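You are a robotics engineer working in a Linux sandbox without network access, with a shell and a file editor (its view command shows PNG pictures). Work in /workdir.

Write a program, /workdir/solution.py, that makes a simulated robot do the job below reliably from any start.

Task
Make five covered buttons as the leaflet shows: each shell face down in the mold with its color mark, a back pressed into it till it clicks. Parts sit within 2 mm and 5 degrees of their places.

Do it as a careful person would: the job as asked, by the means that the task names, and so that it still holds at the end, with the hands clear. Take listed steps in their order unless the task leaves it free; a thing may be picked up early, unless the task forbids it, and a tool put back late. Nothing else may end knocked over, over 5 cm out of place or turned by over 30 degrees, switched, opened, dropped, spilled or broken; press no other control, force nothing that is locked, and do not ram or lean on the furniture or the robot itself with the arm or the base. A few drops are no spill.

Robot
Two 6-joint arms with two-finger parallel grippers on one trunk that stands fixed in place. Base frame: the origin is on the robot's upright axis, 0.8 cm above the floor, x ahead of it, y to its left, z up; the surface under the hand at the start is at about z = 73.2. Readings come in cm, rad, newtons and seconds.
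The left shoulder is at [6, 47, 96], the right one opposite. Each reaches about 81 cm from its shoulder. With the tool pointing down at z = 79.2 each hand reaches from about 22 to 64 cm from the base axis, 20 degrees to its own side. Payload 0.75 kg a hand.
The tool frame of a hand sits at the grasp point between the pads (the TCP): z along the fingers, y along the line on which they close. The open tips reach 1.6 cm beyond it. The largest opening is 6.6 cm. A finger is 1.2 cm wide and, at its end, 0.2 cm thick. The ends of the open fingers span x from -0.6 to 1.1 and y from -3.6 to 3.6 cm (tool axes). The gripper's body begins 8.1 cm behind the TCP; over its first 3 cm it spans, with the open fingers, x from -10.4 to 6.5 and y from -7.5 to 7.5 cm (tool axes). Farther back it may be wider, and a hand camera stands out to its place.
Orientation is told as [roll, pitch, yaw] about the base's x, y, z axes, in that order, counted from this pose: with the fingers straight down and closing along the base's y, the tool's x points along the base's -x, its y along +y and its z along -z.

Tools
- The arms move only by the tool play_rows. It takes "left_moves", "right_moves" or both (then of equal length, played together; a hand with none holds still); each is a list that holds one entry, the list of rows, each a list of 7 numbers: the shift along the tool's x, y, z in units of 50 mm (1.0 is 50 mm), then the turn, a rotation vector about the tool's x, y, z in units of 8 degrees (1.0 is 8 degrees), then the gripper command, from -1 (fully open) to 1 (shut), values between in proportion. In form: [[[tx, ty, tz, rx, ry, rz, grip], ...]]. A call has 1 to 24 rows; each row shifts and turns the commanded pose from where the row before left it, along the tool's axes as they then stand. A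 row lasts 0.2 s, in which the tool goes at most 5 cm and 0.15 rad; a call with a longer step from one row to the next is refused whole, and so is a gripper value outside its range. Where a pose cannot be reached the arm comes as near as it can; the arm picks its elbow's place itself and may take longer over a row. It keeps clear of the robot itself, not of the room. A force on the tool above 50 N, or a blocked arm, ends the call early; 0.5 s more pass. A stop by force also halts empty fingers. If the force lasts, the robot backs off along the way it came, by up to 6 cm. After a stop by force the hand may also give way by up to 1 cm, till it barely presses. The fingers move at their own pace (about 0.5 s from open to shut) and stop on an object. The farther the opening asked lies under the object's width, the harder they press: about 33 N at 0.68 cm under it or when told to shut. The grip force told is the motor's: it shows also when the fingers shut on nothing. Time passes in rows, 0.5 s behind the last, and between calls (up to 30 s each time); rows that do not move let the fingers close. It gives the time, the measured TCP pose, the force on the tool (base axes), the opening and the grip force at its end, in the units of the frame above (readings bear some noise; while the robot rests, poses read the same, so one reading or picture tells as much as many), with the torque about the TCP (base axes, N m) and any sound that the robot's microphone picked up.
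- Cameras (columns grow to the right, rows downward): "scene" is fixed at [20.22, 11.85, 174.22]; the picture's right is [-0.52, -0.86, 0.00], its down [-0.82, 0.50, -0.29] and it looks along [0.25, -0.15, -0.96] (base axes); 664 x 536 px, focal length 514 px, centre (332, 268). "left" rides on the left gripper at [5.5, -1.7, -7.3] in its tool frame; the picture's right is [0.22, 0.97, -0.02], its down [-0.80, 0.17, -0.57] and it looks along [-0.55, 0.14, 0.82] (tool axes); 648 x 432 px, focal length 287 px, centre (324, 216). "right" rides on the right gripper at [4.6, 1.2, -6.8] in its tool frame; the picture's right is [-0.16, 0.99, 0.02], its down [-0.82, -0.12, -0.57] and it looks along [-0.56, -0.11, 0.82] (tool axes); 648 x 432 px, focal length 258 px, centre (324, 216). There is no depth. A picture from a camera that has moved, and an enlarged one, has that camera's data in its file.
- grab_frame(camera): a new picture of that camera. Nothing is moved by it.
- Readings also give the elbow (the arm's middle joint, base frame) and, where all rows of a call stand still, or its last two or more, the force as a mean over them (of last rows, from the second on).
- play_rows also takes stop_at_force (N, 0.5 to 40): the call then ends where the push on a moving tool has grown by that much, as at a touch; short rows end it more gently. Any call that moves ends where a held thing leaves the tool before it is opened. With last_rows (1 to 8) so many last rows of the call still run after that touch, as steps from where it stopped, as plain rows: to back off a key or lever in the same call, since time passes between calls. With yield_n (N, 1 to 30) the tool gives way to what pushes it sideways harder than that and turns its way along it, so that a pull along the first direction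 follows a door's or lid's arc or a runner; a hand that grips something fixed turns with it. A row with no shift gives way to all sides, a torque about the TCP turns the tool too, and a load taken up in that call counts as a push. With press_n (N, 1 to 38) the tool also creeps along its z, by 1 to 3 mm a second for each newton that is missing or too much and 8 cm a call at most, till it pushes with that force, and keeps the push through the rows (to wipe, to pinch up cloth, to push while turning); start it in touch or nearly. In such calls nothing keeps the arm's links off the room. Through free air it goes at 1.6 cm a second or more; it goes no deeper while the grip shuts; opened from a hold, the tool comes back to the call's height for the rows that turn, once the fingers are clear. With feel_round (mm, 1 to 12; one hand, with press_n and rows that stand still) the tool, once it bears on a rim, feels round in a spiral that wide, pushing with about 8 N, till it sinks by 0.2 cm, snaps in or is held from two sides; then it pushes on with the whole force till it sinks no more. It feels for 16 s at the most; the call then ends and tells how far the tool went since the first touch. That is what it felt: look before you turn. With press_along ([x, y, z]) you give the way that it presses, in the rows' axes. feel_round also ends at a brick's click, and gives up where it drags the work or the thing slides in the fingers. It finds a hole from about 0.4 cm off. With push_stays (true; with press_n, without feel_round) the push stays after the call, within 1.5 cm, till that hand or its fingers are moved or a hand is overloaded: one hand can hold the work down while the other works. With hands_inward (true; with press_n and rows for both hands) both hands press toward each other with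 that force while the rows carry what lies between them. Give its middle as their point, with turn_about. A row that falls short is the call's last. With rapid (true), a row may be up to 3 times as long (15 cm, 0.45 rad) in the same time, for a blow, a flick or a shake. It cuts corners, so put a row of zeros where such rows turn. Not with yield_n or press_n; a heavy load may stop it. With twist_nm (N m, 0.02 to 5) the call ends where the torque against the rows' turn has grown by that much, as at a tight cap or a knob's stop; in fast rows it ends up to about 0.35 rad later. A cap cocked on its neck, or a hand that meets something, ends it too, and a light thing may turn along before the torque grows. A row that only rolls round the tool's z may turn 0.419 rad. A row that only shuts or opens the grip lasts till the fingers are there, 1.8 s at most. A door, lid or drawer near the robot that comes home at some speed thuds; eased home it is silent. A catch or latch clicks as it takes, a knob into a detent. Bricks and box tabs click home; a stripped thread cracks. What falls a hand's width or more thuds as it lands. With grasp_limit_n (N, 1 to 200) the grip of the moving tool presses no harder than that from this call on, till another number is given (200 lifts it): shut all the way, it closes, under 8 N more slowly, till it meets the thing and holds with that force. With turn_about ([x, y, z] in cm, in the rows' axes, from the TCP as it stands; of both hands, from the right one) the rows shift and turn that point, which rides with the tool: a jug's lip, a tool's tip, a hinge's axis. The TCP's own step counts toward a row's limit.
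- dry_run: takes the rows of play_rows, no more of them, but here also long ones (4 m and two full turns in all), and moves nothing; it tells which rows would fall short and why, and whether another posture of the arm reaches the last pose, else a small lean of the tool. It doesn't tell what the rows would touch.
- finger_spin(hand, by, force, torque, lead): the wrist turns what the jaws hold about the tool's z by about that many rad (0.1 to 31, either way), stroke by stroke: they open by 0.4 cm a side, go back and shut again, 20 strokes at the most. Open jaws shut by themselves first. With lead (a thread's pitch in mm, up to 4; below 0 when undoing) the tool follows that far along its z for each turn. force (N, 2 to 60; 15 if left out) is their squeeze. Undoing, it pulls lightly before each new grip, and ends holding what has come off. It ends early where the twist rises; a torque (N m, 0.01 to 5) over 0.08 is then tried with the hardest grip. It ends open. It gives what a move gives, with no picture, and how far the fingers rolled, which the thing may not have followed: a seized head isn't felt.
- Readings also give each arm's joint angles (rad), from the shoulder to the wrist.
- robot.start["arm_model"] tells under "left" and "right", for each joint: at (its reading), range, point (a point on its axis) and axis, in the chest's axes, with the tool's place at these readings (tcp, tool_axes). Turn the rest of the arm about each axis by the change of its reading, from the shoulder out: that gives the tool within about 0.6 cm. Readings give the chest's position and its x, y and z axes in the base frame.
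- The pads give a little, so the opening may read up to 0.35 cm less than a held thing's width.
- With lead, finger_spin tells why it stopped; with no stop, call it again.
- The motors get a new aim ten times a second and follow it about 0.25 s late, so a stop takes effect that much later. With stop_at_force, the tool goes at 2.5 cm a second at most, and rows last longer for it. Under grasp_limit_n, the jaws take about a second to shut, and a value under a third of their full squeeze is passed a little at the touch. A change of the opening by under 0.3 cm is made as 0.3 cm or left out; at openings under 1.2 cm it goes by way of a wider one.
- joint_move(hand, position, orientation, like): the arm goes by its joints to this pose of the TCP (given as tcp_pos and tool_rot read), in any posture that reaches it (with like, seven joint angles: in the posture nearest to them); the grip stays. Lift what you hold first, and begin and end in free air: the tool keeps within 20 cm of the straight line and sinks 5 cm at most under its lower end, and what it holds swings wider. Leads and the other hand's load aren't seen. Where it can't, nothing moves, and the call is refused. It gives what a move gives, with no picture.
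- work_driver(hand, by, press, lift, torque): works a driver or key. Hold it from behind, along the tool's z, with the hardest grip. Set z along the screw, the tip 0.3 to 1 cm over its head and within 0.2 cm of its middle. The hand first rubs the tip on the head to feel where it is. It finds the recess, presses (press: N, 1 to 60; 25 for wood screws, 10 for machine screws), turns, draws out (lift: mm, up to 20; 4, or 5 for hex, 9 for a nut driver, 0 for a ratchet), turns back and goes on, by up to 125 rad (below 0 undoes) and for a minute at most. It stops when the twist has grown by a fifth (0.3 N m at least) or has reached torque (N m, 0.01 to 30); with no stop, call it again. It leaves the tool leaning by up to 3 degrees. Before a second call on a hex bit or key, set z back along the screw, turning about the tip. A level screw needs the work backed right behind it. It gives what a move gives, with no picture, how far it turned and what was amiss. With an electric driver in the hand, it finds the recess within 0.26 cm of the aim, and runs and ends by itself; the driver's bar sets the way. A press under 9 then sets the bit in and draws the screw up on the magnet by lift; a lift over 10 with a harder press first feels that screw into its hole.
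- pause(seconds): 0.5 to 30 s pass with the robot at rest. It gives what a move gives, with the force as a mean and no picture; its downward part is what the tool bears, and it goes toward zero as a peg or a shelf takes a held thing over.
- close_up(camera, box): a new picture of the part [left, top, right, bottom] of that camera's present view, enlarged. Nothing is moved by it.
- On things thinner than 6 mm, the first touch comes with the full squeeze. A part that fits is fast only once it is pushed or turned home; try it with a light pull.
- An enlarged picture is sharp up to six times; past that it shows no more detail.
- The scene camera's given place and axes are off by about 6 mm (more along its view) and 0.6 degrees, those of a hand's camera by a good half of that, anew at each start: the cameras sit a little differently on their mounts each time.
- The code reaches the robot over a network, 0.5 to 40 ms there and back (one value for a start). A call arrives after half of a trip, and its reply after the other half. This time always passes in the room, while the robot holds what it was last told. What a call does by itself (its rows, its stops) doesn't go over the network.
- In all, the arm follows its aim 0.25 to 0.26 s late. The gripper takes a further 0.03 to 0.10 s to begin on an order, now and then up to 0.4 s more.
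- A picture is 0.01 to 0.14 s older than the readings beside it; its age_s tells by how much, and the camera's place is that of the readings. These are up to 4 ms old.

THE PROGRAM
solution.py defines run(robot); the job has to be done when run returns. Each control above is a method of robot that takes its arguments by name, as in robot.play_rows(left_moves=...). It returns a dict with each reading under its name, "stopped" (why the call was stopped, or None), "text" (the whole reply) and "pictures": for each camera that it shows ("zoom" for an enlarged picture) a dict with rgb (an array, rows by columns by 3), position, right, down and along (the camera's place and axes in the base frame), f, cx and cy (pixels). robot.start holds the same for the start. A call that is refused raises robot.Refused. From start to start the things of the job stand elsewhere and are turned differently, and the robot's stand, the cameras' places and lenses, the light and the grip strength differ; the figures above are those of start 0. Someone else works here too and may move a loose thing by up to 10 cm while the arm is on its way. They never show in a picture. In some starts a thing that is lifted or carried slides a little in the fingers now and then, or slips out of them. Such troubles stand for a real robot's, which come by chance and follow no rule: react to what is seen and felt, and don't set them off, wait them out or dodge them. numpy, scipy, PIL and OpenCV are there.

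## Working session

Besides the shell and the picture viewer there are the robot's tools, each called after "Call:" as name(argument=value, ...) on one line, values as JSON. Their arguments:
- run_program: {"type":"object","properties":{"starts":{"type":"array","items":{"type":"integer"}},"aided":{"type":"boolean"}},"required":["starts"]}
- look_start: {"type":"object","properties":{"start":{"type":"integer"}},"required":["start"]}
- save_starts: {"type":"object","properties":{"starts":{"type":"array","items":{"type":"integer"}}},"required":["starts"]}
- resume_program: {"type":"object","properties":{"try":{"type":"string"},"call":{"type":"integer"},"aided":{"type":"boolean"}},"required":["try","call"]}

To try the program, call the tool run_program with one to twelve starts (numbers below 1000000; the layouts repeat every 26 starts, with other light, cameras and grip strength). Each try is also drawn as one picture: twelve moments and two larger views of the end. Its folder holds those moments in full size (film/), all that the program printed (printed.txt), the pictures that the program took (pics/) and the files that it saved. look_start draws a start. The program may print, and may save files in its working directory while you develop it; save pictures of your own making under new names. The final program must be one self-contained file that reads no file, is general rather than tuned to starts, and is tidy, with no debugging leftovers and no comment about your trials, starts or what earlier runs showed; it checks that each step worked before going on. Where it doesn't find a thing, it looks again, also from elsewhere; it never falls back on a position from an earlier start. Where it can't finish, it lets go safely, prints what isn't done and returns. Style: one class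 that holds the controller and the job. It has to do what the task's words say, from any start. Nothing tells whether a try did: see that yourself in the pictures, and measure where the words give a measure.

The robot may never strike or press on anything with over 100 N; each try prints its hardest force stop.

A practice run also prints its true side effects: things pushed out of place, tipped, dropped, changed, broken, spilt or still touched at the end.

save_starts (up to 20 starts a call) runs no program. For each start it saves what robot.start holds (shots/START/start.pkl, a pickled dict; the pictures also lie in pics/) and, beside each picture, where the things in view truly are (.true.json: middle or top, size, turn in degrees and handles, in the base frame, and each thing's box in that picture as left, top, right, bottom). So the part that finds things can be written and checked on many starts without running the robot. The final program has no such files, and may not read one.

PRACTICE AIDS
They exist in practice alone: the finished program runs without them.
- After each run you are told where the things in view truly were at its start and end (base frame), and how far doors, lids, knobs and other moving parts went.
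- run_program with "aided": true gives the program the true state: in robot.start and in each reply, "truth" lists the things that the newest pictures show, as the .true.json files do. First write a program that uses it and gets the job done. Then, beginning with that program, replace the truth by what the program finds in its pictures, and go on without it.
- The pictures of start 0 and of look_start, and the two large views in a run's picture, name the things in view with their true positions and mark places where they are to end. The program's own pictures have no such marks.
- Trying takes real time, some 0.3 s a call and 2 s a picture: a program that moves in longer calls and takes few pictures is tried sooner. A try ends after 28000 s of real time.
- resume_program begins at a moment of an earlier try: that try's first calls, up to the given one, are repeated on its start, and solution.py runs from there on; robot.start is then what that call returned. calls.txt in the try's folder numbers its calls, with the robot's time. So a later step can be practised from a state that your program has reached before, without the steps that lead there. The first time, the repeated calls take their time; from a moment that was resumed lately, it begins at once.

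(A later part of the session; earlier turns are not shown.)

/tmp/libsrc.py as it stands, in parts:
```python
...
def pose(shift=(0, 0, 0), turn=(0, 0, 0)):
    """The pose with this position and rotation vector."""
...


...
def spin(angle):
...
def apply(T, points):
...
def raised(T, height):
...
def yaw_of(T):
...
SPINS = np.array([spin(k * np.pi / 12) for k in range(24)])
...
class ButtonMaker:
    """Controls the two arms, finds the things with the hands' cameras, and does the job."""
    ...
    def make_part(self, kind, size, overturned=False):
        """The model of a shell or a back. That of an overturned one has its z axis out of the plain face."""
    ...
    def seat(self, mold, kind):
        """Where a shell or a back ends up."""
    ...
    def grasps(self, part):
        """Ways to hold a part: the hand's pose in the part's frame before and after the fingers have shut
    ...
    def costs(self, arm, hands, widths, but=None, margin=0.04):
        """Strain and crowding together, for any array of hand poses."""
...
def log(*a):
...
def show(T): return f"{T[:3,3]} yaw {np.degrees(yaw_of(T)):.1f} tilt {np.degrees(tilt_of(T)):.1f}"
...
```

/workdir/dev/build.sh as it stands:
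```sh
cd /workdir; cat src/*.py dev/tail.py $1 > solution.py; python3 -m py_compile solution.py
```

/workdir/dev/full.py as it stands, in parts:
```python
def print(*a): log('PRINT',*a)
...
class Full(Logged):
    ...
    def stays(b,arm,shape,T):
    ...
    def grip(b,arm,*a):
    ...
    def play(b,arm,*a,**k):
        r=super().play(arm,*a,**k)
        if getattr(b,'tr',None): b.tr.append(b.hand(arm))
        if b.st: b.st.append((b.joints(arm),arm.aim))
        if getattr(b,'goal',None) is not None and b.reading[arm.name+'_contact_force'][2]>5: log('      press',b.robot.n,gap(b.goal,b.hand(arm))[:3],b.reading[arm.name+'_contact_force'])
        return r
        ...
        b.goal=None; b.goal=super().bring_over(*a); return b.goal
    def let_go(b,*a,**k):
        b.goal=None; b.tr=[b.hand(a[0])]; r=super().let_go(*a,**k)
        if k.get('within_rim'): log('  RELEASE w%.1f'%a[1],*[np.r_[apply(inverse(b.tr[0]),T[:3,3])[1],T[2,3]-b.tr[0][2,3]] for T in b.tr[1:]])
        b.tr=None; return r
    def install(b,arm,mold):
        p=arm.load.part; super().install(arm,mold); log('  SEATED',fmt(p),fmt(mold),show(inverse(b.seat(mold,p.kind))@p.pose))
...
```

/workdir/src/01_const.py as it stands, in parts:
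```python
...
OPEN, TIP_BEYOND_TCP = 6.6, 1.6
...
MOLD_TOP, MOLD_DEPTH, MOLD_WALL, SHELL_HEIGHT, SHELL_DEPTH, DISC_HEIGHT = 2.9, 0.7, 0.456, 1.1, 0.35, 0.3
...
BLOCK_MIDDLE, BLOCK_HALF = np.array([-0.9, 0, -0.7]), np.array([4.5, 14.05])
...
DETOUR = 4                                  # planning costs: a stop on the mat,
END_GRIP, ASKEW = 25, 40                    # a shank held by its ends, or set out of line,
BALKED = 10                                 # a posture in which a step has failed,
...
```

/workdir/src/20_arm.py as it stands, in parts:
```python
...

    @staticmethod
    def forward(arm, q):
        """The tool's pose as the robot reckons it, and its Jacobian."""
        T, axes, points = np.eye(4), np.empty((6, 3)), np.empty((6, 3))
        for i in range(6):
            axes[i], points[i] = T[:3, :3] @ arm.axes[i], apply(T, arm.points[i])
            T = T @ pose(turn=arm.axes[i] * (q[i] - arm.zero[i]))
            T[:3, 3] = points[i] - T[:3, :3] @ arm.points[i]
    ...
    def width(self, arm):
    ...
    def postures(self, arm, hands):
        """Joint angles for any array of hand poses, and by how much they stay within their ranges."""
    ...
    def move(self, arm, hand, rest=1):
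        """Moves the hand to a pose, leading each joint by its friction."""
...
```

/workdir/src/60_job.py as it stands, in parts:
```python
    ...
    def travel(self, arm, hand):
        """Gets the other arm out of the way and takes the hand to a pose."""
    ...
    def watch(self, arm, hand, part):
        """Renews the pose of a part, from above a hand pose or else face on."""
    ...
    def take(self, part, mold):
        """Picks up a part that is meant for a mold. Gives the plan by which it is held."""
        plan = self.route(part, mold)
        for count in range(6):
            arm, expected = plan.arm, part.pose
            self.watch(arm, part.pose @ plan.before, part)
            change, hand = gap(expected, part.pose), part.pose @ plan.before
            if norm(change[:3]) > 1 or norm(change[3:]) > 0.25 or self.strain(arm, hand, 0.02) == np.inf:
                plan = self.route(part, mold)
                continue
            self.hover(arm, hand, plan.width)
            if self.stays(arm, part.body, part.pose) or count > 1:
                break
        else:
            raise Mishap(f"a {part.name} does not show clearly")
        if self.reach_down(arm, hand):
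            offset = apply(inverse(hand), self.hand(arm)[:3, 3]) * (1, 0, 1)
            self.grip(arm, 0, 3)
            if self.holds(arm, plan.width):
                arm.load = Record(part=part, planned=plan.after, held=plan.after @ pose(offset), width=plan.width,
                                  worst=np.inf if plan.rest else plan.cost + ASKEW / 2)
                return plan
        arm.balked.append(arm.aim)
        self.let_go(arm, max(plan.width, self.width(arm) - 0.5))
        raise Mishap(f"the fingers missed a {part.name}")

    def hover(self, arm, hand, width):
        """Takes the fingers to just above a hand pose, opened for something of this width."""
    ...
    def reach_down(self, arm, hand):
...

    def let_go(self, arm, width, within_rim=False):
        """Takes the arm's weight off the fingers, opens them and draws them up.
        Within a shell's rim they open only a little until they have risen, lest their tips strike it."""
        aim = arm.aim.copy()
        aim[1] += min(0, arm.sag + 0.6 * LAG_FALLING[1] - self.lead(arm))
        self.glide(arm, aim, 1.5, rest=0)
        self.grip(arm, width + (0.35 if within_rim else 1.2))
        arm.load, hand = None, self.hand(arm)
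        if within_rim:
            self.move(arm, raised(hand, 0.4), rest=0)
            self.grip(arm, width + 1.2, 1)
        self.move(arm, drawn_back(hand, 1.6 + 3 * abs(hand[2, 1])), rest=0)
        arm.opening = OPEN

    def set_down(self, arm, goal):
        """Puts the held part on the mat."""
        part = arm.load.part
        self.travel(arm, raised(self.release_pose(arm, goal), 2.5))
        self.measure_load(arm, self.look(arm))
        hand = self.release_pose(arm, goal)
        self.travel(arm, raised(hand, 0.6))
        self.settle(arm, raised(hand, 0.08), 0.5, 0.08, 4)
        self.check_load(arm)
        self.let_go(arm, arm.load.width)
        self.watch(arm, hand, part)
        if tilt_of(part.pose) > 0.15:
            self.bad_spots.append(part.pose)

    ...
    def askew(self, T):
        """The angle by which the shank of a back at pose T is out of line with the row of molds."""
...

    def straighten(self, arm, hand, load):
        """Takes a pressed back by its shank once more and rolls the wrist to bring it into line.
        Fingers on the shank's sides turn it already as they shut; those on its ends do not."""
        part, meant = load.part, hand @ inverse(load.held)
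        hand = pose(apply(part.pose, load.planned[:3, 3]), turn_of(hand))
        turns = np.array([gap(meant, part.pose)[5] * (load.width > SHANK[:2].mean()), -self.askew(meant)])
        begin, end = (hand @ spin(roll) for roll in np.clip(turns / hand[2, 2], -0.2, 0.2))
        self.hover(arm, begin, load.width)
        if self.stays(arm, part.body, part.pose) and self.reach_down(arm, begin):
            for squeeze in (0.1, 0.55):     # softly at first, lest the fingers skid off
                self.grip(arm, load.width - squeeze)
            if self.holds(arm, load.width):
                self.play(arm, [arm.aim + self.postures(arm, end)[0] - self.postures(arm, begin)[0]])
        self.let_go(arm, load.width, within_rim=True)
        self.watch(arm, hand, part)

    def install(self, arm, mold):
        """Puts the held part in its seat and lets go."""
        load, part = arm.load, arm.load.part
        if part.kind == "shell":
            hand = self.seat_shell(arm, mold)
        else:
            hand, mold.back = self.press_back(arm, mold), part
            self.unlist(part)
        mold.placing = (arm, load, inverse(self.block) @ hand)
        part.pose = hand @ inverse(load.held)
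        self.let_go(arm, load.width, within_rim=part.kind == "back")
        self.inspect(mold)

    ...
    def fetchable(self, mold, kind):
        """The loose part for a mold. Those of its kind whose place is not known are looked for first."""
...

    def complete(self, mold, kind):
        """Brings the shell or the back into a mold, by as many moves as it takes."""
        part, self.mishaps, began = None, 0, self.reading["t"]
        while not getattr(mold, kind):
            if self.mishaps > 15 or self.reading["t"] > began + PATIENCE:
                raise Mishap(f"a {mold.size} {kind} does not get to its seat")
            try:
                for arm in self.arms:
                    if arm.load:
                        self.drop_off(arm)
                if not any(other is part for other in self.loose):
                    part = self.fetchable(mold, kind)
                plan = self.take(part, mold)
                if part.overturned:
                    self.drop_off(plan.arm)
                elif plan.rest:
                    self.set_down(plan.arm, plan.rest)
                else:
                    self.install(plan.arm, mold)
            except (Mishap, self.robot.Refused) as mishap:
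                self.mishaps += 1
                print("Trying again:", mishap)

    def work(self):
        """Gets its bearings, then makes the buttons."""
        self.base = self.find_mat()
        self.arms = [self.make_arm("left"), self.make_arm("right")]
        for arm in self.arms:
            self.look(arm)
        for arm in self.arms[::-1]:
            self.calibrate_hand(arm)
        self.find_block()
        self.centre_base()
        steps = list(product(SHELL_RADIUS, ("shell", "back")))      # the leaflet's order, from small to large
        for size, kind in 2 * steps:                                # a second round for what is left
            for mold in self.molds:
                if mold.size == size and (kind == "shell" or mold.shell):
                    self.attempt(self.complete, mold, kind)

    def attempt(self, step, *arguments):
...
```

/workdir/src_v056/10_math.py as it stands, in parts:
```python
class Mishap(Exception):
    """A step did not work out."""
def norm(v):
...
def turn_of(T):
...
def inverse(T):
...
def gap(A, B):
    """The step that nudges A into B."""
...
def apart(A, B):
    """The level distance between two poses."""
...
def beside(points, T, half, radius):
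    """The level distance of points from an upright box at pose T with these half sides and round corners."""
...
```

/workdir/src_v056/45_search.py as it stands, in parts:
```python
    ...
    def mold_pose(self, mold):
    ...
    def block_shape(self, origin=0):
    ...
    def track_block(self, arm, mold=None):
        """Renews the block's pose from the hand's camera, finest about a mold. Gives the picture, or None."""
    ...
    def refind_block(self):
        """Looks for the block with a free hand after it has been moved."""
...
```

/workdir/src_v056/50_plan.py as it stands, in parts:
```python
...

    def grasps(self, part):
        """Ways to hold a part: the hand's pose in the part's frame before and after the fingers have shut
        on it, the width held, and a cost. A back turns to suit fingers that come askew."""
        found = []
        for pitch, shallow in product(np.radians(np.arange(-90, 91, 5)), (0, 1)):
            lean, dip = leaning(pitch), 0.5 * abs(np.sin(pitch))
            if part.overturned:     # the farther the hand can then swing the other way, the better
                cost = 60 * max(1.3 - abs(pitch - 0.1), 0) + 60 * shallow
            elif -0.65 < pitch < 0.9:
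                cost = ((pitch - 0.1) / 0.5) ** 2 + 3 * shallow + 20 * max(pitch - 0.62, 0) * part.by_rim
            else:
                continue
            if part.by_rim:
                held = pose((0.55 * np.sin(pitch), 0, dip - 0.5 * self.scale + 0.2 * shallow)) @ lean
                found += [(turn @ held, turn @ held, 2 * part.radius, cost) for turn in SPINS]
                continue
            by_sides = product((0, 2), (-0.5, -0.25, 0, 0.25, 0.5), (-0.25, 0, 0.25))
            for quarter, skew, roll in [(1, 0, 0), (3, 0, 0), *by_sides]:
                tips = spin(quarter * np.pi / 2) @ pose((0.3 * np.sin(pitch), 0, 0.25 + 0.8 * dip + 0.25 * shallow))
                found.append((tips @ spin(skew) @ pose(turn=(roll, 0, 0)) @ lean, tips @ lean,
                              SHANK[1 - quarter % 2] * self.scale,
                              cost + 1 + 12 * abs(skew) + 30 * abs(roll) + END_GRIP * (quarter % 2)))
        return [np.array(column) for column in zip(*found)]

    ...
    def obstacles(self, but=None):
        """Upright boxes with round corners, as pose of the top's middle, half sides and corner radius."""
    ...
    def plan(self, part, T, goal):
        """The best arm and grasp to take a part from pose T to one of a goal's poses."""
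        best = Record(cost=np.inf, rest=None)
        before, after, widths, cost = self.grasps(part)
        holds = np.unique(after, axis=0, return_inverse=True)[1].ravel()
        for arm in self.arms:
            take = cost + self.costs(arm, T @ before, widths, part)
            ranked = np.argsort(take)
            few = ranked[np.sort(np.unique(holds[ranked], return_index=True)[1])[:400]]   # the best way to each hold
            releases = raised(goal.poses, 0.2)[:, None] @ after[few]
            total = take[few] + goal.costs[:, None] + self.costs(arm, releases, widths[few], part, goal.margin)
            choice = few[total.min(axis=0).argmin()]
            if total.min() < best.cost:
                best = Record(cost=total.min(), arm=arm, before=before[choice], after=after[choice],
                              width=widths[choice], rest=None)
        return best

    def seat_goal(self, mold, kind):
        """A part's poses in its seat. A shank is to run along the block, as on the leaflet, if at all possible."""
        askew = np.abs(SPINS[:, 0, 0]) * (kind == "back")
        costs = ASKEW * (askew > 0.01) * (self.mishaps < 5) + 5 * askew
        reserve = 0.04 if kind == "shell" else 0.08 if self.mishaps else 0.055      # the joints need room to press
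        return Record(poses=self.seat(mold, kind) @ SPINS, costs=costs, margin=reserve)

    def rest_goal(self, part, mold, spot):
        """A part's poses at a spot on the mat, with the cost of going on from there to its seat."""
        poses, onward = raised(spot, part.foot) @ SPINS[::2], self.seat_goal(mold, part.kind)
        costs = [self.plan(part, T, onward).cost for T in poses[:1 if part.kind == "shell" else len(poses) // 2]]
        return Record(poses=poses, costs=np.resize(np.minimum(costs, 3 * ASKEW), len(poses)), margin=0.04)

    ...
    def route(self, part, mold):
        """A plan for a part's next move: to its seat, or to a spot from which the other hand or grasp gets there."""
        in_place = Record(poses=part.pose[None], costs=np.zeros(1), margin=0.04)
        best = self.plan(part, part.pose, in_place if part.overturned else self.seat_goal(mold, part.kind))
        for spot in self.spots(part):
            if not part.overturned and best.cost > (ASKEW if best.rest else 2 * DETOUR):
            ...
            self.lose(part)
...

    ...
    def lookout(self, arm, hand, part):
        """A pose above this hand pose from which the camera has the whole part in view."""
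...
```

View /workdir/runs/063_start275/film.png

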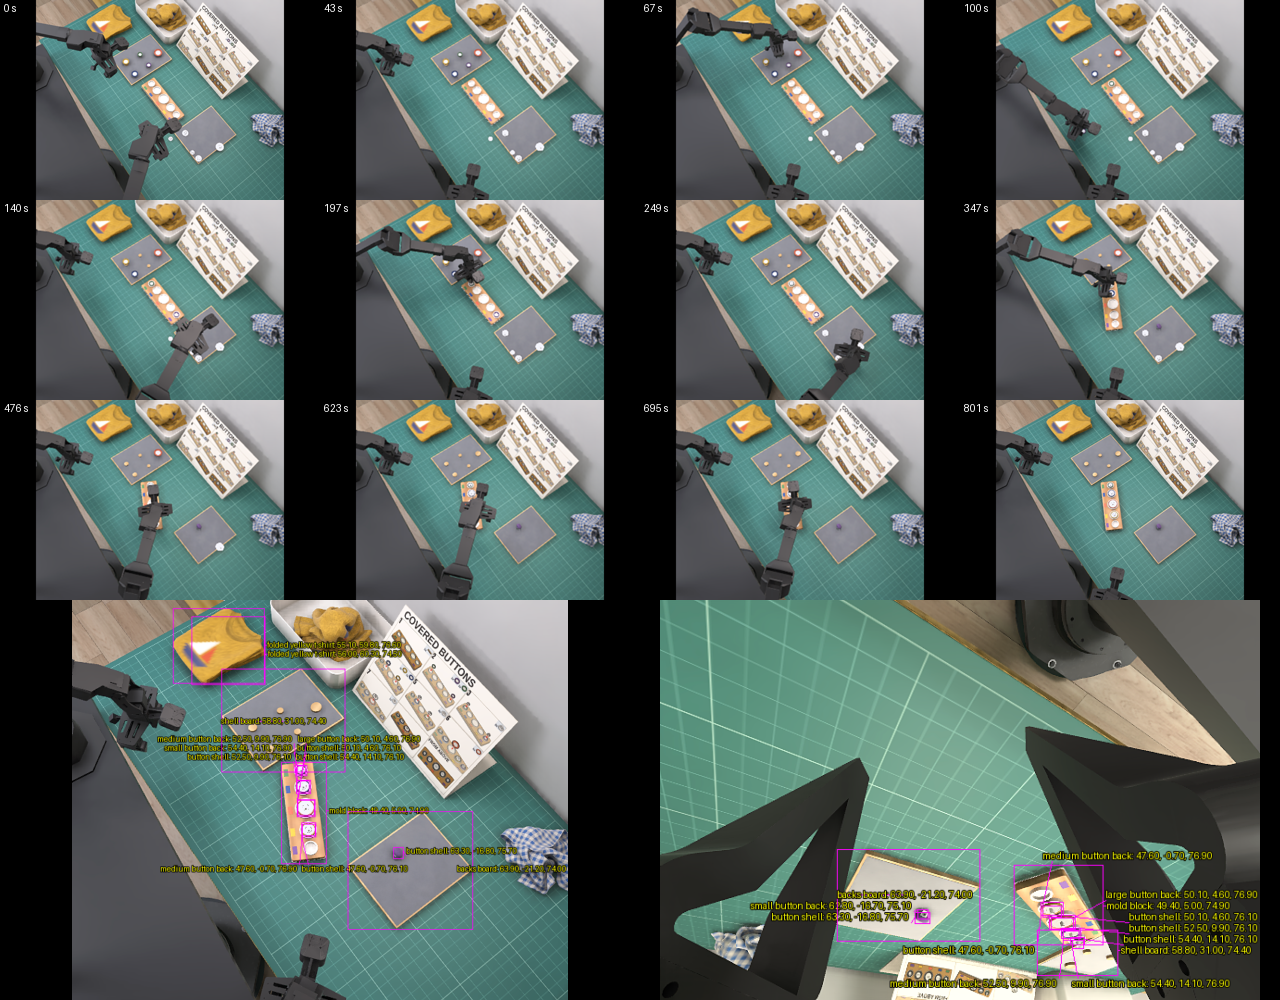

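```bash
cd /workdir && cat > dev/reach2.py <<'EOF'
import glob,pickle,sys,re,types,warnings
warnings.simplefilter('ignore')
src=''.join(open(f).read() for f in sorted(glob.glob('src/*.py')))
lib=types.ModuleType('lib'); exec(src,lib.__dict__); globals().update({k:v for k,v in vars(lib).items() if not k.startswith('__')})
class U(pickle.Unpickler):
    def find_class(s,m,n): return Record if n in('Record','SimpleNamespace') else super().find_class(m,n)
def load(d):
    D=U(open(d+'/views.pkl','rb')).load()
    b=ButtonMaker(Record(start=D['start'])); b.base=D['base']; b.arms=D['arms']; b.scale=.935
    for a in b.arms: a.balked=[]
    t=[t for v in D['views'].values() for t in v['truth'] or [] if t['name']=='mold block']
    if not t: return None
    t=t[0]; b.scale=max(t['size'])/28.1
    c=apply(b.base,t['centre']); b.block=b.home=pose((*c[:2],MOLD_TOP*b.scale))@spin(np.radians(t['yaw']+90)+yaw_of(b.base))@pose((.9*b.scale,0,0))
    b.t=t; return b
def press_cost(b,mold,margin):
    part=b.make_part('back',mold.size); _,after,w,cost=b.grasps(part)
    k=(w<.9)&np.all(_==after,axis=(1,2)); hands=b.seat(mold,'back')@SPINS[6]@after[k]
    return min((b.costs(a,raised(hands,.2),w[k],part,margin)+cost[k]).min() for a in b.arms)
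if __name__=='__main__':
    seen={}
    for d in sorted(glob.glob('runs/0[3-6]*/views.pkl'),reverse=True):
        n=int(re.search(r'start(\d+)',d)[1])
        if n%26 in seen: continue
        try: b=load(d[:-10])
        except Exception as e: continue
        if b is None: continue
        out=[]
        for dx in (0,1,2,3,4):
            b.block=b.home@pose((-dx,0,0)); out.append('/'.join('%.0f'%max(press_cost(b,m,mg) for m in b.molds) for mg in (.055,.09)))
        seen[n%26]=(n,b.t['centre'],b.t['yaw'],round(b.scale,2),out)
    for k in sorted(seen): print(k,*seen[k])
EOF
python3 dev/reach2.py; grep -h "SEATED.*back" runs/0[0-3]*/log.txt | awk '{for(i=1;i<=NF;i++) if($i=="yaw"){y=$(i+1); if(y<0)y=-y; y-=90; if(y<0)y=-y; if(y>10) {n++; printf "%s ", y}; m++}} END{print "\n"n+0" of "m" over 10 deg out of line"}'
```

```text
0 0 [45.6, 4.1, 74.6] -76.0 0.99 ['2/2', '2/2', '1/1', '1/1', '1/1']
1 209 [48.9, -3.1, 75.6] -100.0 1.0 ['3/3', '2/2', '2/2', '2/2', '1/1']
3 3 [44.3, 3.9, 74.6] -82.0 1.0 ['2/2', '1/1', '1/1', '1/1', '1/1']
7 59 [54.1, 0.1, 74.6] -88.0 0.93 ['6/inf', '5/5', '4/4', '3/3', '3/3']
9 9 [49.8, -8.4, 75.5] -96.0 0.94 ['3/3', '3/3', '2/2', '2/2', '2/2']
10 10 [44.8, -10.7, 75.7] -87.0 1.02 ['1/1', '1/1', '1/1', '1/1', '1/1']
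11 37 [45.5, 0.9, 76.5] -85.0 1.04 ['1/1', '1/1', '1/1', '1/1', '1/1']
12 12 [49.1, 4.9, 75.1] -93.0 0.93 ['2/2', '2/2', '1/1', '1/1', '1/1']
13 13 [48.3, 1.0, 75.3] -82.0 1.01 ['2/2', '2/2', '1/1', '1/1', '1/1']
14 14 [43.7, -3.7, 75.8] -83.0 0.94 ['1/1', '1/1', '1/1', '1/1', '1/1']
15 275 [55.4, 4.1, 74.9] -86.0 0.93 ['inf/inf', '10/inf', '6/7', '5/5', '4/4']
16 16 [52.8, -0.6, 76.4] -93.0 1.05 ['4/4', '3/3', '3/3', '2/2', '2/2']
18 18 [48.0, -11.1, 76.3] -104.0 0.92 ['2/2', '2/2', '2/2', '2/2', '2/2']
20 20 [46.6, 0.4, 75.9] -95.0 1.05 ['2/2', '2/2', '1/1', '1/1', '1/1']
21 47 [55.6, -3.4, 76.3] -82.0 0.94 ['inf/inf', '7/inf', '5/6', '4/4', '3/3']
22 48 [44.0, 6.2, 74.8] -88.0 0.98 ['1/1', '1/1', '1/1', '1/1', '1/1']
23 23 [46.4, 3.1, 74.6] -90.0 1.07 ['1/1', '1/1', '1/1', '1/1', '1/1']
24 50 [45.8, -7.6, 75.5] -84.0 1.05 ['2/2', '1/1', '1/1', '1/1', '1/1']
25 25 [45.9, 1.8, 76.1] -80.0 0.95 ['2/2', '1/1', '1/1', '1/1', '1/1']
14 54.2 31.2 31.2 31.5 17.3 31.1 
7 of 240 over 10 deg out of line
```

```bash
cd /workdir && python3 - <<'EOF'
def sub(p,a,b):
    s=open(p).read(); assert s.count(a)==1,(p,a,s.count(a)); open(p,'w').write(s.replace(a,b))
def between(p,a,b,new):
    s=open(p).read(); open(p,'w').write(s[:s.index(a)]+new+s[s.index(b):])
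J='src/60_job.py'; P='src/50_plan.py'
o=open('src_v056/60_job.py').read()
between(J,"    def let_go(self","    def set_down(self",o[o.index("    def let_go(self"):o.index("    def set_down(self")])
sub(J,', within_rim=part.kind == "back")',')')
open('src/20_arm.py','w').write(open('src_v056/20_arm.py').read()+'''
    def shut_on(self, arm, width):
        """Shuts the fingers, whose pads give a little. False unless they stop on something of this width."""
        self.grip(arm, 0, 3)
        return abs(self.width(arm) + 0.1 - width) < 0.22
''')
sub(J,"""            self.grip(arm, 0, 3)
            if self.holds(arm, plan.width):
""","""            if self.shut_on(arm, plan.width):
""")
between(J,"    def straighten(self","    def install(self",'''    def straighten(self, arm, hand, load):
        """Shuts the fingers once more on a pressed back, which turns its shank to suit them,
        and rolls them into line with the row of molds."""
        part = load.part
        roll = np.clip(-self.askew(hand @ inverse(load.held)) / hand[2, 2], -0.2, 0.2)
        hand = pose(apply(part.pose, load.planned[:3, 3]), turn_of(hand))
        self.hover(arm, hand, load.width)
        if self.stays(arm, part.body, part.pose) and self.reach_down(arm, hand) and self.shut_on(arm, load.width):
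            self.play(arm, [arm.aim + self.postures(arm, hand @ spin(roll))[0] - self.postures(arm, hand)[0]])
        self.let_go(arm, load.width)
        self.watch(arm, hand, part)

''')
sub(J,'''    def complete(self, mold, kind):
''','''    def slide_block(self, mold, target):
        """Takes the block by an empty mold, slides it to a target, and sees where it has got to."""
        handle = self.make_part("shell", mold.size)
        handle.radius, handle.pose = handle.radius + MOLD_WALL * self.scale, self.mold_pose(mold)
        plan = self.plan(handle, handle.pose, self.goal([handle.pose]))
        if plan.cost == np.inf:
            raise Mishap("the mold block is out of reach")
        arm, plan.arm.opening = plan.arm, OPEN
        self.travel(arm, self.lookout(arm, handle.pose @ plan.before, handle))
        if self.track_block(arm, mold):
            hand, shift = self.mold_pose(mold) @ plan.before, gap(self.block, target)[:3] * (1, 1, 0)
            self.hover(arm, hand, plan.width)
            if self.stays(arm, self.block_shape(), self.block) and self.reach_down(arm, hand):
                if self.shut_on(arm, plan.width):
                    for step in np.linspace(0, shift, int(norm(shift)) + 2)[1:]:
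                        self.move(arm, pose(step) @ hand, rest=0)
            self.let_go(arm, plan.width)
        self.refind_block()

    def bring_block_within_reach(self):
        """Draws the block a little nearer if a back would have to be pressed at full stretch, once the way is free."""
        middle, target = self.molds[len(self.molds) // 2], self.home @ pose((-NEARER, 0, 0))
        if not middle.shell and apart(self.block, target) > 1.5 and any(map(self.too_far, self.molds)):
            self.fetchable(middle, "back")
            _, half, _ = self.obstacles()[0]
            footprint = target @ pose(BLOCK_MIDDLE * self.scale)
            if all(beside(part.pose[:3, 3], footprint, half, 0) > part.radius + 1 for part in self.loose):
                self.slide_block(middle, target)

    def complete(self, mold, kind):
''')
sub(J,"""            _, half, _ = self.obstacles()[0]
            footprint = target @ pose(BLOCK_MIDDLE * self.scale)
            if all(beside(part.pose[:3, 3], footprint, half, 0) >""","""            footprint = target @ pose(BLOCK_MIDDLE * self.scale), BLOCK_HALF * self.scale, 0
            if all(beside(part.pose[:3, 3], *footprint) >""")
sub(J,"""# a second round for what is left
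""","""# a second round for what is left
            self.attempt(self.bring_block_within_reach)
""")
sub(P,"""        before, after, widths, cost = self.grasps(part)
""","""        before, after, widths, cost = self.grasps(part, goal.pressing)
""")
sub(P,'''    def grasps(self, part):
        """Ways to hold a part: the hand's pose in the part's frame before and after the fingers have shut
        on it, the width held, and a cost. A back turns to suit fingers that come askew."""''','''    def grasps(self, part, pressing):
        """Ways to hold a part: the hand's pose in the part's frame before and after the fingers have shut
        on it, the width held, and a cost. A back turns to suit fingers that come askew. The narrow ends
        of its shank will do for carrying it, but not for pressing."""''')
sub(P,"""            by_sides = product((0, 2), (-0.5, -0.25, 0, 0.25, 0.5), (-0.25, 0, 0.25))
            for quarter, skew, roll in [(1, 0, 0), (3, 0, 0), *by_sides]:""","""            by_ends = [] if pressing else [(1, 0, 0), (3, 0, 0)]
            by_sides = product((0, 2), (-0.5, -0.25, 0, 0.25, 0.5), (-0.25, 0, 0.25))
            for quarter, skew, roll in [*by_ends, *by_sides]:""")
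sub(P,'''    def seat_goal(self, mold, kind):
''','''    @staticmethod
    def goal(poses, costs=0, margin=0.04, pressing=False):
        """Poses in which a part may be put down, their costs, and the room that the joints are to have there."""
        return Record(poses=np.array(poses), costs=np.resize(costs, len(poses)), margin=margin, pressing=pressing)

    def seat_goal(self, mold, kind):
''')
sub(P,"return Record(poses=self.seat(mold, kind) @ SPINS, costs=costs, margin=reserve)",'return self.goal(self.seat(mold, kind) @ SPINS, costs, reserve, kind == "back")')
sub(P,"return Record(poses=poses, costs=np.resize(np.minimum(costs, 3 * ASKEW), len(poses)), margin=0.04)","return self.goal(poses, np.minimum(costs, 3 * ASKEW))")
sub(P,"""        in_place = Record(poses=part.pose[None], costs=np.zeros(1), margin=0.04)
        best = self.plan(part, part.pose, in_place if part.overturned else self.seat_goal(mold, part.kind))
""","""        goal = self.goal([part.pose]) if part.overturned else self.seat_goal(mold, part.kind)
        best = self.plan(part, part.pose, goal)
""")
sub(P,'''    def rest_goal(self, part, mold, spot):
''','''    def too_far(self, mold):
        """Whether neither arm could press a back into this mold, in line, with room to spare."""
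        back = self.make_part("back", mold.size)
        _, holds, widths, cost = self.grasps(back, True)
        hands = raised(self.seat(mold, "back"), 0.2) @ spin(np.pi / 2) @ holds
        return min((cost + self.costs(arm, hands, widths, back, 0.09)).min() for arm in self.arms) > STRETCHED

    def rest_goal(self, part, mold, spot):
''')
C='src/01_const.py'
sub(C,"PARK = ","NEARER = 3.2                                # by how much a far block is drawn toward the robot\nPARK = ")
sub(C,"END_GRIP, ASKEW =","STRETCHED = 6                               # a press near the end of the reach,\nEND_GRIP, ASKEW =")
s=open('dev/full.py').read()
a=s.index("    def let_go(b"); b=s.index("    def install(b")
s=s[:a]+"    def let_go(b,*a):\n        b.goal=None; return super().let_go(*a)\n    def slide_block(b,*a):\n        log('SLIDE n=%d'%b.robot.n,show(b.block)); b.tr=1\n        try: super().slide_block(*a)\n        finally: b.tr=None\n        log('SLID n=%d'%b.robot.n,show(b.block))\n"+s[b:]
s=s.replace("b.tr.append(b.hand(arm))","log('      sl',b.robot.n,show(b.hand(arm)),b.width(arm),b.reading[arm.name+'_contact_force'])")
open('dev/full.py','w').write(s)
s=open('dev/reach2.py').read()
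s=s.replace("b.grasps(part)","b.grasps(part,True)").replace("out.append('/'.join('%.0f'%max(press_cost(b,m,mg) for m in b.molds) for mg in (.055,.09)))","t0=time.process_time(); out.append(int(any(map(b.too_far,b.molds)))); dt=time.process_time()-t0").replace("round(b.scale,2),out)","round(b.scale,2),out,round(dt,1),np.round(b.moved,1))").replace("import glob,","import time,glob,").replace("    t=t[0];","    b.moved=norm(np.subtract(t[0]['centre'],t[-1]['centre'])); t=t[0];").replace("for dx in (0,1,2,3,4)","for dx in (0,3)")
open('dev/reach2.py','w').write(s)
EOF
python3 dev/reach2.py; grep -n "def stays" -A14 src/45_search.py; grep -n "def gap" -A4 src/10_math.py; grep -n "def beside" -A6 src/*.py
```

```text
0 0 [45.6, 4.1, 74.6] -76.0 0.99 [0, 0] 0.2 0.0
1 209 [48.9, -3.1, 75.6] -100.0 1.0 [0, 0] 0.2 0.0
3 3 [44.3, 3.9, 74.6] -82.0 1.0 [0, 0] 0.2 0.0
7 59 [54.1, 0.1, 74.6] -88.0 0.93 [1, 0] 0.2 0.1
9 9 [49.8, -8.4, 75.5] -96.0 0.94 [0, 0] 0.2 0.0
10 10 [44.8, -10.7, 75.7] -87.0 1.02 [0, 0] 0.2 0.0
11 37 [45.5, 0.9, 76.5] -85.0 1.04 [0, 0] 0.2 0.0
12 12 [49.1, 4.9, 75.1] -93.0 0.93 [0, 0] 0.2 0.0
13 13 [48.3, 1.0, 75.3] -82.0 1.01 [0, 0] 0.2 0.0
14 14 [43.7, -3.7, 75.8] -83.0 0.94 [0, 0] 0.2 0.1
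15 275 [55.4, 4.1, 74.9] -86.0 0.93 [1, 0] 0.2 0.1
16 16 [52.8, -0.6, 76.4] -93.0 1.05 [0, 0] 0.2 0.0
18 18 [48.0, -11.1, 76.3] -104.0 0.92 [0, 0] 0.2 0.0
20 20 [46.6, 0.4, 75.9] -95.0 1.05 [0, 0] 0.2 0.1
21 47 [55.6, -3.4, 76.3] -82.0 0.94 [1, 0] 0.2 0.1
22 48 [44.0, 6.2, 74.8] -88.0 0.98 [0, 0] 0.2 0.0
23 23 [46.4, 3.1, 74.6] -90.0 1.07 [0, 0] 0.2 0.0
24 50 [45.8, -7.6, 75.5] -84.0 1.05 [0, 0] 0.2 0.0
25 25 [45.9, 1.8, 76.1] -80.0 0.95 [0, 0] 0.2 0.0
263:    def stays(self, arm, shape, T):
264-        """False if a new picture tells that a shape is no longer at pose T."""
265-        found, share = self.fit([self.mask_load(arm, self.look(arm))], shape, T, [0.1] * 3 + [0.005] * 3, 2)
266-        return not 0 < share < 0.6 * SURE and apart(found, T) < 0.2
267-
268-    @staticmethod
269-    def turned_alike(part, found):
270-        """Of the poses in which a part looks as found, the one that is turned most like its last pose."""
271-        turn = yaw_of(inverse(found) @ part.pose)
272-        return found @ spin(turn if part.by_rim else np.pi * round(turn / np.pi))
50:def gap(A, B):
51-    """The step that nudges A into B."""
52-    return np.r_[B[:3, 3] - A[:3, 3], turn_of(B[:3, :3] @ A[:3, :3].T)]
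53-
54-
src/10_math.py:60:def beside(points, T, half, radius):
src/10_math.py-61-    """The level distance of points from an upright box at pose T with these half sides and round corners."""
src/10_math.py-62-    return norm(np.maximum(np.abs(apply(inverse(T), points)[..., :2]) - half, 0)) - radius
src/10_math.py-63-
src/10_math.py-64-
src/10_math.py-65-def best_of(scored):
src/10_math.py-66-    return max(scored, key=lambda entry: entry[1])
```

```bash
cd /workdir && sh dev/build.sh "dev/full.py" && echo built
```

```text
built
```

Call:
run_program(starts=[275,15,281,47,85,59], aided=true)

```text
start 275: the program ran to its end; ended at 73 s after 49 calls; force stops 0; side effects: cb block is still touched; picture: runs/068_start275/film.png
truly, at the start (base frame, cm): mold block middle [55.4, 4.1, 74.9], turned -86.0 degrees; button shell middle [59.1, 32.8, 75.7], turned -86.0 degrees; button shell middle [50.9, 24.1, 75.7], turned -86.0 degrees; button shell middle [68.0, 28.7, 75.7], turned -86.0 degrees; button shell middle [50.5, 32.9, 75.7], turned -91.0 degrees; button shell middle [59.7, 24.8, 75.7], turned -86.0 degrees; small button back middle [48.5, -14.4, 74.1], turned 166.0 degrees; medium button back middle [54.3, -29.4, 75.1], turned 178.0 degrees; large button back middle [66.0, -30.2, 75.1], turned 56.0 degrees; medium button back middle [55.8, -16.0, 75.1], turned -76.0 degrees; small button back middle [53.4, -25.6, 75.1], turned 134.0 degrees; backs board middle [63.9, -21.2, 74.0], turned -86.0 degrees; shell board middle [58.8, 31.0, 74.4], turned -86.0 degrees
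truly, at the end (base frame, cm): mold block middle [55.4, 4.1, 74.9], turned -86.0 degrees; button shell middle [59.1, 32.8, 75.7], turned -86.0 degrees; button shell middle [68.0, 28.7, 75.7], turned -86.0 degrees; button shell middle [50.5, 32.9, 75.7], turned -91.0 degrees; button shell middle [59.7, 24.8, 75.7], turned -86.0 degrees; small button back middle [48.5, -14.4, 74.1], turned 166.0 degrees; medium button back middle [54.3, -29.4, 75.1], turned 178.0 degrees; large button back middle [66.0, -30.2, 75.1], turned 56.0 degrees; medium button back middle [55.8, -16.0, 75.1], turned -76.0 degrees; small button back middle [53.4, -25.6, 75.1], turned 134.0 degrees; shell board middle [58.8, 31.0, 74.4], turned -86.0 degrees; backs board middle [63.9, -21.2, 74.0], turned -86.0 degrees; button leaflet middle [89.8, 9.3, 86.1], turned -87.0 degrees

start 15: the program ran to its end; ended at 94 s after 69 calls; force stops 0; side effects: none; picture: runs/068_start15/film.png
truly, at the start (base frame, cm): mold block middle [55.4, 4.1, 74.9], turned -86.0 degrees; button shell middle [59.1, 32.8, 75.7], turned -86.0 degrees; button shell middle [50.9, 24.1, 75.7], turned -86.0 degrees; button shell middle [68.0, 28.7, 75.7], turned -86.0 degrees; button shell middle [50.5, 32.9, 75.7], turned -91.0 degrees; button shell middle [59.7, 24.8, 75.7], turned -86.0 degrees; small button back middle [48.5, -14.4, 74.1], turned 166.0 degrees; medium button back middle [54.3, -29.4, 75.1], turned 178.0 degrees; large button back middle [66.0, -30.2, 75.1], turned 56.0 degrees; medium button back middle [55.8, -16.0, 75.1], turned -76.0 degrees; small button back middle [53.4, -25.6, 75.1], turned 134.0 degrees; shell board middle [58.8, 31.0, 74.4], turned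 -86.0 degrees
truly, at the end (base frame, cm): mold block middle [53.5, 4.7, 74.9], turned -84.0 degrees; button shell middle [59.1, 32.8, 75.7], turned -86.0 degrees; button shell middle [50.9, 24.1, 75.7], turned -86.0 degrees; button shell middle [68.0, 28.7, 75.7], turned -86.0 degrees; button shell middle [50.5, 32.9, 75.7], turned -91.0 degrees; button shell middle [59.7, 24.8, 75.7], turned -86.0 degrees; small button back middle [48.5, -14.4, 74.1], turned 166.0 degrees; medium button back middle [54.3, -29.4, 75.1], turned 178.0 degrees; large button back middle [66.0, -30.2, 75.1], turned 56.0 degrees; medium button back middle [55.8, -16.0, 75.1], turned -76.0 degrees; small button back middle [53.4, -25.6, 75.1], turned 134.0 degrees; shell board middle [58.8, 31.0, 74.4], turned -86.0 degrees; folded yellow t-shirt middle [55.1, 59.8, 76.6], turned -84.0 degrees; folded yellow t-shirt middle [56.0, 60.3, 74.5], turned -87.0 degrees; backs board middle [63.9, -21.2, 74.0], turned -86.0 degrees; yellow t-shirt middle [84.9, 46.6, 77.1], its own corners (two of the hem, then the upper outer ends) [[92.7, 47.7, 74.0], [85.6, 46.3, 74.0], [79.2, 56.1, 74.0], [90.9, 39.4, 74.0]], the middle of its top edge [76.3, 48.3, 74.4], 20% lying open

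start 281: the program ran to its end; ended at 98 s after 74 calls; force stops 0; side effects: none; picture: runs/068_start281/film.png
truly, at the start (base frame, cm): mold block middle [55.6, -3.3, 76.3], turned -82.0 degrees; button shell middle [57.4, 25.5, 77.0], turned -82.0 degrees; button shell middle [50.8, 16.3, 77.0], turned -82.0 degrees; button shell middle [65.5, 21.7, 77.0], turned -82.0 degrees; button shell middle [49.6, 24.4, 77.0], turned -82.0 degrees; button shell middle [58.6, 17.4, 77.0], turned -82.0 degrees; small button back middle [55.8, -28.5, 76.4], turned -106.0 degrees; medium button back middle [72.7, -36.9, 76.4], turned 29.0 degrees; large button back middle [55.6, -36.1, 76.4], turned -67.0 degrees; medium button back middle [65.0, -38.6, 76.4], turned -81.0 degrees; small button back middle [56.0, -20.1, 76.4], turned 94.0 degrees; folded yellow t-shirt middle [51.7, 52.2, 78.0], turned -81.0 degrees; folded yellow t-shirt middle [52.7, 52.7, 75.9], turned -83.0 degrees
truly, at the end (base frame, cm): mold block middle [53.7, -4.4, 76.3], turned -83.0 degrees; button shell middle [57.4, 25.5, 77.0], turned -82.0 degrees; button shell middle [50.8, 16.3, 77.0], turned -82.0 degrees; button shell middle [65.5, 21.7, 77.0], turned -82.0 degrees; button shell middle [49.6, 24.4, 77.0], turned -82.0 degrees; button shell middle [58.6, 17.4, 77.0], turned -82.0 degrees; small button back middle [55.8, -28.5, 76.4], turned -106.0 degrees; medium button back middle [72.7, -36.9, 76.4], turned 29.0 degrees; large button back middle [55.6, -36.1, 76.4], turned -67.0 degrees; medium button back middle [65.0, -38.6, 76.4], turned -81.0 degrees; small button back middle [56.0, -20.1, 76.4], turned 94.0 degrees; shell board middle [57.3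, 23.7, 75.7], turned -82.0 degrees; folded yellow t-shirt middle [51.7, 52.2, 78.0], turned -81.0 degrees; folded yellow t-shirt middle [52.7, 52.7, 75.9], turned -83.0 degrees; button leaflet middle [87.3, 3.4, 87.7], turned -78.0 degrees; backs board middle [66.1, -29.3, 75.4], turned -88.0 degrees

start 47: the program ran to its end; ended at 116 s after 78 calls; force stops 0; side effects: none; picture: runs/068_start47/film.png
truly, at the start (base frame, cm): mold block middle [55.6, -3.4, 76.3], turned -82.0 degrees; button shell middle [57.4, 25.5, 77.0], turned -82.0 degrees; button shell middle [50.8, 16.3, 77.0], turned -82.0 degrees; button shell middle [65.5, 21.7, 77.0], turned -82.0 degrees; button shell middle [49.6, 24.4, 77.0], turned -82.0 degrees; button shell middle [58.6, 17.4, 77.0], turned -82.0 degrees; small button back middle [55.8, -28.5, 76.4], turned -106.0 degrees; medium button back middle [72.7, -36.9, 76.4], turned 29.0 degrees; large button back middle [55.6, -36.1, 76.4], turned -67.0 degrees; medium button back middle [65.0, -38.6, 76.4], turned -81.0 degrees; small button back middle [56.0, -20.1, 76.4], turned 94.0 degrees; shell board middle [57.3, 23.7, 75.7], turned -82.0 degrees
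truly, at the end (base frame, cm): mold block middle [53.5, -4.6, 76.3], turned -85.0 degrees; button shell middle [57.4, 25.5, 77.0], turned -82.0 degrees; button shell middle [50.8, 16.3, 77.0], turned -82.0 degrees; button shell middle [65.5, 21.7, 77.0], turned -82.0 degrees; button shell middle [49.6, 24.4, 77.0], turned -82.0 degrees; button shell middle [58.6, 17.4, 77.0], turned -82.0 degrees; small button back middle [55.8, -28.5, 76.4], turned -106.0 degrees; medium button back middle [72.7, -36.9, 76.4], turned 29.0 degrees; large button back middle [55.6, -36.1, 76.4], turned -67.0 degrees; medium button back middle [65.0, -38.6, 76.4], turned -81.0 degrees; small button back middle [56.0, -20.1, 76.4], turned 94.0 degrees; shell board middle [57.3, 23.7, 75.7], turned -82.0 degrees; folded yellow t-shirt middle [51.7, 52.2, 78.0], turned -81.0 degrees; folded yellow t-shirt middle [52.7, 52.7, 75.9], turned -83.0 degrees; backs board middle [66.1, -29.3, 75.4], turned -88.0 degrees; yellow t-shirt middle [82.3, 40.9, 78.5], its own corners (two of the hem, then the upper outer ends) [[90.1, 42.5, 75.4], [83.1, 40.7, 75.4], [76.1, 50.0, 75.4], [88.8, 34.1, 75.4]], the middle of its top edge [73.7, 42.0, 75.8], 20% lying open

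start 85: the program ran to its end; ended at 62 s after 49 calls; force stops 0; side effects: cb shell green is still touched; picture: runs/068_start85/film.png
truly, at the start (base frame, cm): mold block middle [54.1, 0.1, 74.6], turned -88.0 degrees; button shell middle [58.8, 28.7, 75.2], turned -88.0 degrees; button shell middle [50.7, 20.0, 75.2], turned -88.0 degrees; button shell middle [67.0, 24.1, 75.2], turned -88.0 degrees; button shell middle [50.4, 28.3, 75.2], turned -88.0 degrees; button shell middle [59.2, 20.4, 75.2], turned -88.0 degrees; small button back middle [55.9, -33.4, 74.8], turned -138.0 degrees; medium button back middle [74.9, -29.0, 73.8], turned -34.0 degrees; large button back middle [49.7, -35.9, 74.8], turned 167.0 degrees; medium button back middle [48.7, -27.3, 74.6], turned 101.0 degrees; small button back middle [46.7, -19.6, 73.8], turned -159.0 degrees; shell board middle [58.5, 26.8, 73.9], turned -88.0 degrees
truly, at the end (base frame, cm): mold block middle [54.1, 0.1, 74.6], turned -88.0 degrees; button shell middle [58.8, 28.6, 75.2], turned -87.0 degrees; button shell middle [50.7, 20.0, 75.2], turned -88.0 degrees; button shell middle [67.0, 24.1, 75.2], turned -88.0 degrees; button shell middle [50.4, 28.3, 75.2], turned -88.0 degrees; button shell middle [59.2, 20.4, 75.2], turned -88.0 degrees; small button back middle [55.9, -33.4, 74.8], turned -138.0 degrees; medium button back middle [74.9, -29.0, 73.8], turned -34.0 degrees; large button back middle [49.7, -35.9, 74.8], turned 167.0 degrees; medium button back middle [48.7, -27.3, 74.6], turned 101.0 degrees; small button back middle [46.7, -19.6, 73.8], turned -159.0 degrees; shell board middle [58.5, 26.8, 73.9], turned -88.0 degrees; folded yellow t-shirt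 middle [55.7, 55.8, 76.3], turned -86.0 degrees; folded yellow t-shirt middle [56.7, 56.2, 74.2], turned -89.0 degrees; yellow t-shirt middle [85.1, 41.5, 76.8], its own corners (two of the hem, then the upper outer ends) [[93.0, 42.3, 73.8], [85.8, 41.2, 73.7], [79.7, 51.2, 73.7], [90.9, 34.1, 73.7]], the middle of its top edge [76.6, 43.5, 74.1], 20% lying open; sewing basket middle [85.3, 42.5, 77.3], turned -88.0 degrees

start 59: the program ran to its end; ended at 95 s after 68 calls; force stops 0; side effects: none; picture: runs/068_start59/film.png
truly, at the start (base frame, cm): mold block middle [54.1, 0.1, 74.6], turned -88.0 degrees; button shell middle [58.8, 28.7, 75.2], turned -88.0 degrees; button shell middle [50.7, 20.0, 75.2], turned -88.0 degrees; button shell middle [67.1, 24.0, 75.2], turned -88.0 degrees; button shell middle [50.4, 28.3, 75.2], turned -88.0 degrees; button shell middle [59.2, 20.4, 75.2], turned -88.0 degrees; small button back middle [55.9, -33.4, 74.8], turned -138.0 degrees; medium button back middle [74.9, -29.1, 73.8], turned -34.0 degrees; large button back middle [49.7, -36.0, 74.8], turned 167.0 degrees; medium button back middle [48.7, -27.3, 74.6], turned 101.0 degrees; small button back middle [46.7, -19.7, 73.8], turned -159.0 degrees; backs board middle [60.8, -26.2, 73.7], turned -88.0 degrees
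truly, at the end (base frame, cm): mold block middle [52.2, 0.8, 74.6], turned -87.0 degrees; button shell middle [58.8, 28.7, 75.2], turned -88.0 degrees; button shell middle [50.7, 20.0, 75.2], turned -88.0 degrees; button shell middle [67.1, 24.0, 75.2], turned -88.0 degrees; button shell middle [50.4, 28.3, 75.2], turned -88.0 degrees; button shell middle [59.2, 20.4, 75.2], turned -88.0 degrees; small button back middle [55.9, -33.4, 74.8], turned -138.0 degrees; medium button back middle [74.9, -29.1, 73.8], turned -34.0 degrees; large button back middle [49.7, -36.0, 74.8], turned 167.0 degrees; medium button back middle [48.7, -27.3, 74.6], turned 101.0 degrees; small button back middle [46.7, -19.7, 73.8], turned -159.0 degrees; shell board middle [58.5, 26.8, 73.9], turned -88.0 degrees; folded yellow t-shirt middle [55.7, 55.7, 76.3], turned -86.0 degrees; folded yellow t-shirt middle [56.7, 56.2, 74.2], turned -89.0 degrees; backs board middle [60.8, -26.2, 73.7], turned -88.0 degrees
```

```bash
cd /workdir && cp solution_v056.py solution.py; for d in runs/068_*; do echo == $d; grep "PRINT\|SLID\|Error\|straighten\|!! call" $d/log.txt | grep -v snap | cut -c1-150; grep "route.*back.*rest=False" $d/log.txt | sed 's/.*plan(//; s/ z0.*//' | tr '\n' ';'; echo; done; sed -n '/^SLIDE/,/^SLID /p' runs/068_start275/log.txt | cut -c1-120
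```

```text
== runs/068_start15
SLIDE n=40 [55.69  0.02  2.7 ] yaw 0.0 tilt 0.0
SLID n=62 [53.78  0.77  2.7 ] yaw 1.6 tilt 0.0
TypeError: 'NoneType' object is not callable

== runs/068_start275
SLIDE n=40 [55.69  0.01  2.7 ] yaw -0.0 tilt 0.0
TypeError: 'function' object is not subscriptable

== runs/068_start281
SLIDE n=40 [ 53.19 -10.16   2.74] yaw 0.0 tilt 0.0
SLID n=60 [ 51.16 -10.94   2.74] yaw -0.7 tilt 0.0
TypeError: 'NoneType' object is not callable

== runs/068_start47
SLIDE n=49 [ 53.16 -12.69   2.74] yaw 0.0 tilt 0.0
SLID n=70 [ 50.91 -13.68   2.75] yaw -3.3 tilt 0.0
TypeError: 'NoneType' object is not callable

== runs/068_start59
SLIDE n=41 [55.71 -2.52  2.71] yaw -0.0 tilt 0.0
SLID n=61 [53.79 -1.74  2.69] yaw 0.6 tilt 0.0
TypeError: 'NoneType' object is not callable

== runs/068_start85
TypeError: 'NoneType' object is not callable

SLIDE n=40 [55.69  0.01  2.7 ] yaw -0.0 tilt 0.0
      sl 41 [ 22.64 -36.48  14.39] yaw -138.8 tilt 178.8 6.60 [7.8, 4.5, -1.5]
      sl 42 [55.76 -0.19  5.99] yaw 135.1 tilt 150.3 6.60 [-11.7, 9.9, 1.6]
      sl 43 [55.89 -0.27  5.24] yaw 135.0 tilt 150.1 6.60 [-6.7, 6.0, 2.2]
    fit_block 44 (v44) 0.25 -> ([55.71 -0.02  2.69] yaw 0.0 tilt 0.0 0.85)
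    fit_block 45 (v44 v45) 0.08 -> ([55.72 -0.02  2.68] yaw -0.0 tilt 0.0 0.59)
    fit_block 45 (v45) 0.08 -> ([55.72 -0.05  2.77] yaw 0.1 tilt 0.0 0.83)
      sl 46 [56.07 -0.21  3.75] yaw 134.5 tilt 149.7 6.60 [1.2, -1.7, 3.4]
    stays 47 True part 0.82 [-0.01  0.01  0.01]
      sl 48 [55.96 -0.13  3.47] yaw 134.9 tilt 149.9 6.60 [-2.1, 2.0, 3.3]
    settle 48 1 [0.05 0.08 0.  ] Fz 3.30
      sl 49 [55.8   0.04  2.3 ] yaw 135.1 tilt 150.8 6.60 [-11.1, 10.7, 5.1]
Traceback (most recent call last):
  File "solution.py", line 1778, in run
    try: b.attempt(b.work); b.finish()
         ~~~~~~~~~^^^^^^^^
  File "solution.py", line 1644, in attempt
    step(*arguments)
    ~~~~^^^^^^^^^^^^
  File "solution.py", line 1637, in work
    self.attempt(self.bring_block_within_reach)
    ~~~~~~~~~~~~^^^^^^^^^^^^^^^^^^^^^^^^^^^^^^^
  File "solution.py", line 1644, in attempt
    step(*arguments)
    ~~~~^^^^^^^^^^^^
  File "solution.py", line 1600, in bring_block_within_reach
    self.slide_block(middle, target)
    ~~~~~~~~~~~~~~~~^^^^^^^^^^^^^^^^
  File "solution.py", line 1762, in slide_block
    try: super().slide_block(*a)
         ~~~~~~~~~~~~~~~~~~~^^^^
  File "solution.py", line 1586, in slide_block
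    if self.stays(arm, self.block_shape(), self.block) and self.reach_down(arm, hand):
                                                           ~~~~~~~~~~~~~~~^^^^^^^^^^^
  File "solution.py", line 1362, in reach_down
    return self.settle(arm, drawn_back(hand, 1.0), 0.12, 0.25) and self.settle(arm, hand, 0.1, 0.08)
                                                                   ~~~~~~~~~~~^^^^^^^^^^^^^^^^^^^^^^
  File "solution.py", line 1743, in settle
    n=b.robot.n; b.st=[(b.joints(arm),arm.aim,gap(hand,b.hand(arm))[:3],b.true_forward(arm,b.joints(arm))[1][:3])]; b.st
                                                                                                                        
  File "solution.py", line 493, in settle
    if not self.glide(arm, arm.aim + step, 0.6, rest=0):
           ~~~~~~~~~~^^^^^^^^^^^^^^^^^^^^^^^^^^^^^^^^^^
  File "solution.py", line 430, in glide
    return self.play(arm, [exact if straight else q for exact, _, q in way] + [aim], rest)
           ~~~~~~~~~^^^^^^^^^^^^^^^^^^^^^^^^^^^^^^^^^^^^^^^^^^^^^^^^^^^^^^^^^^^^^^^^^^^^^^
  File "solution.py", line 1754, in play
    if getattr(b,'goal',None) is not None and b.reading[arm.name+'_contact_force'][2]>5: log('      press',b.robot.n,gap
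                                                                                                                     ~~~
  File "solution.py", line 116, in gap
    return np.r_[B[:3, 3] - A[:3, 3], turn_of(B[:3, :3] @ A[:3, :3].T)]
                            ~^^^^^^^
TypeError: 'function' object is not subscriptable

END 0.9312 [[26.1, 8.4, 2.7]] [(False, False), (False, False), (False, False), (False, False), (False, False)]
```

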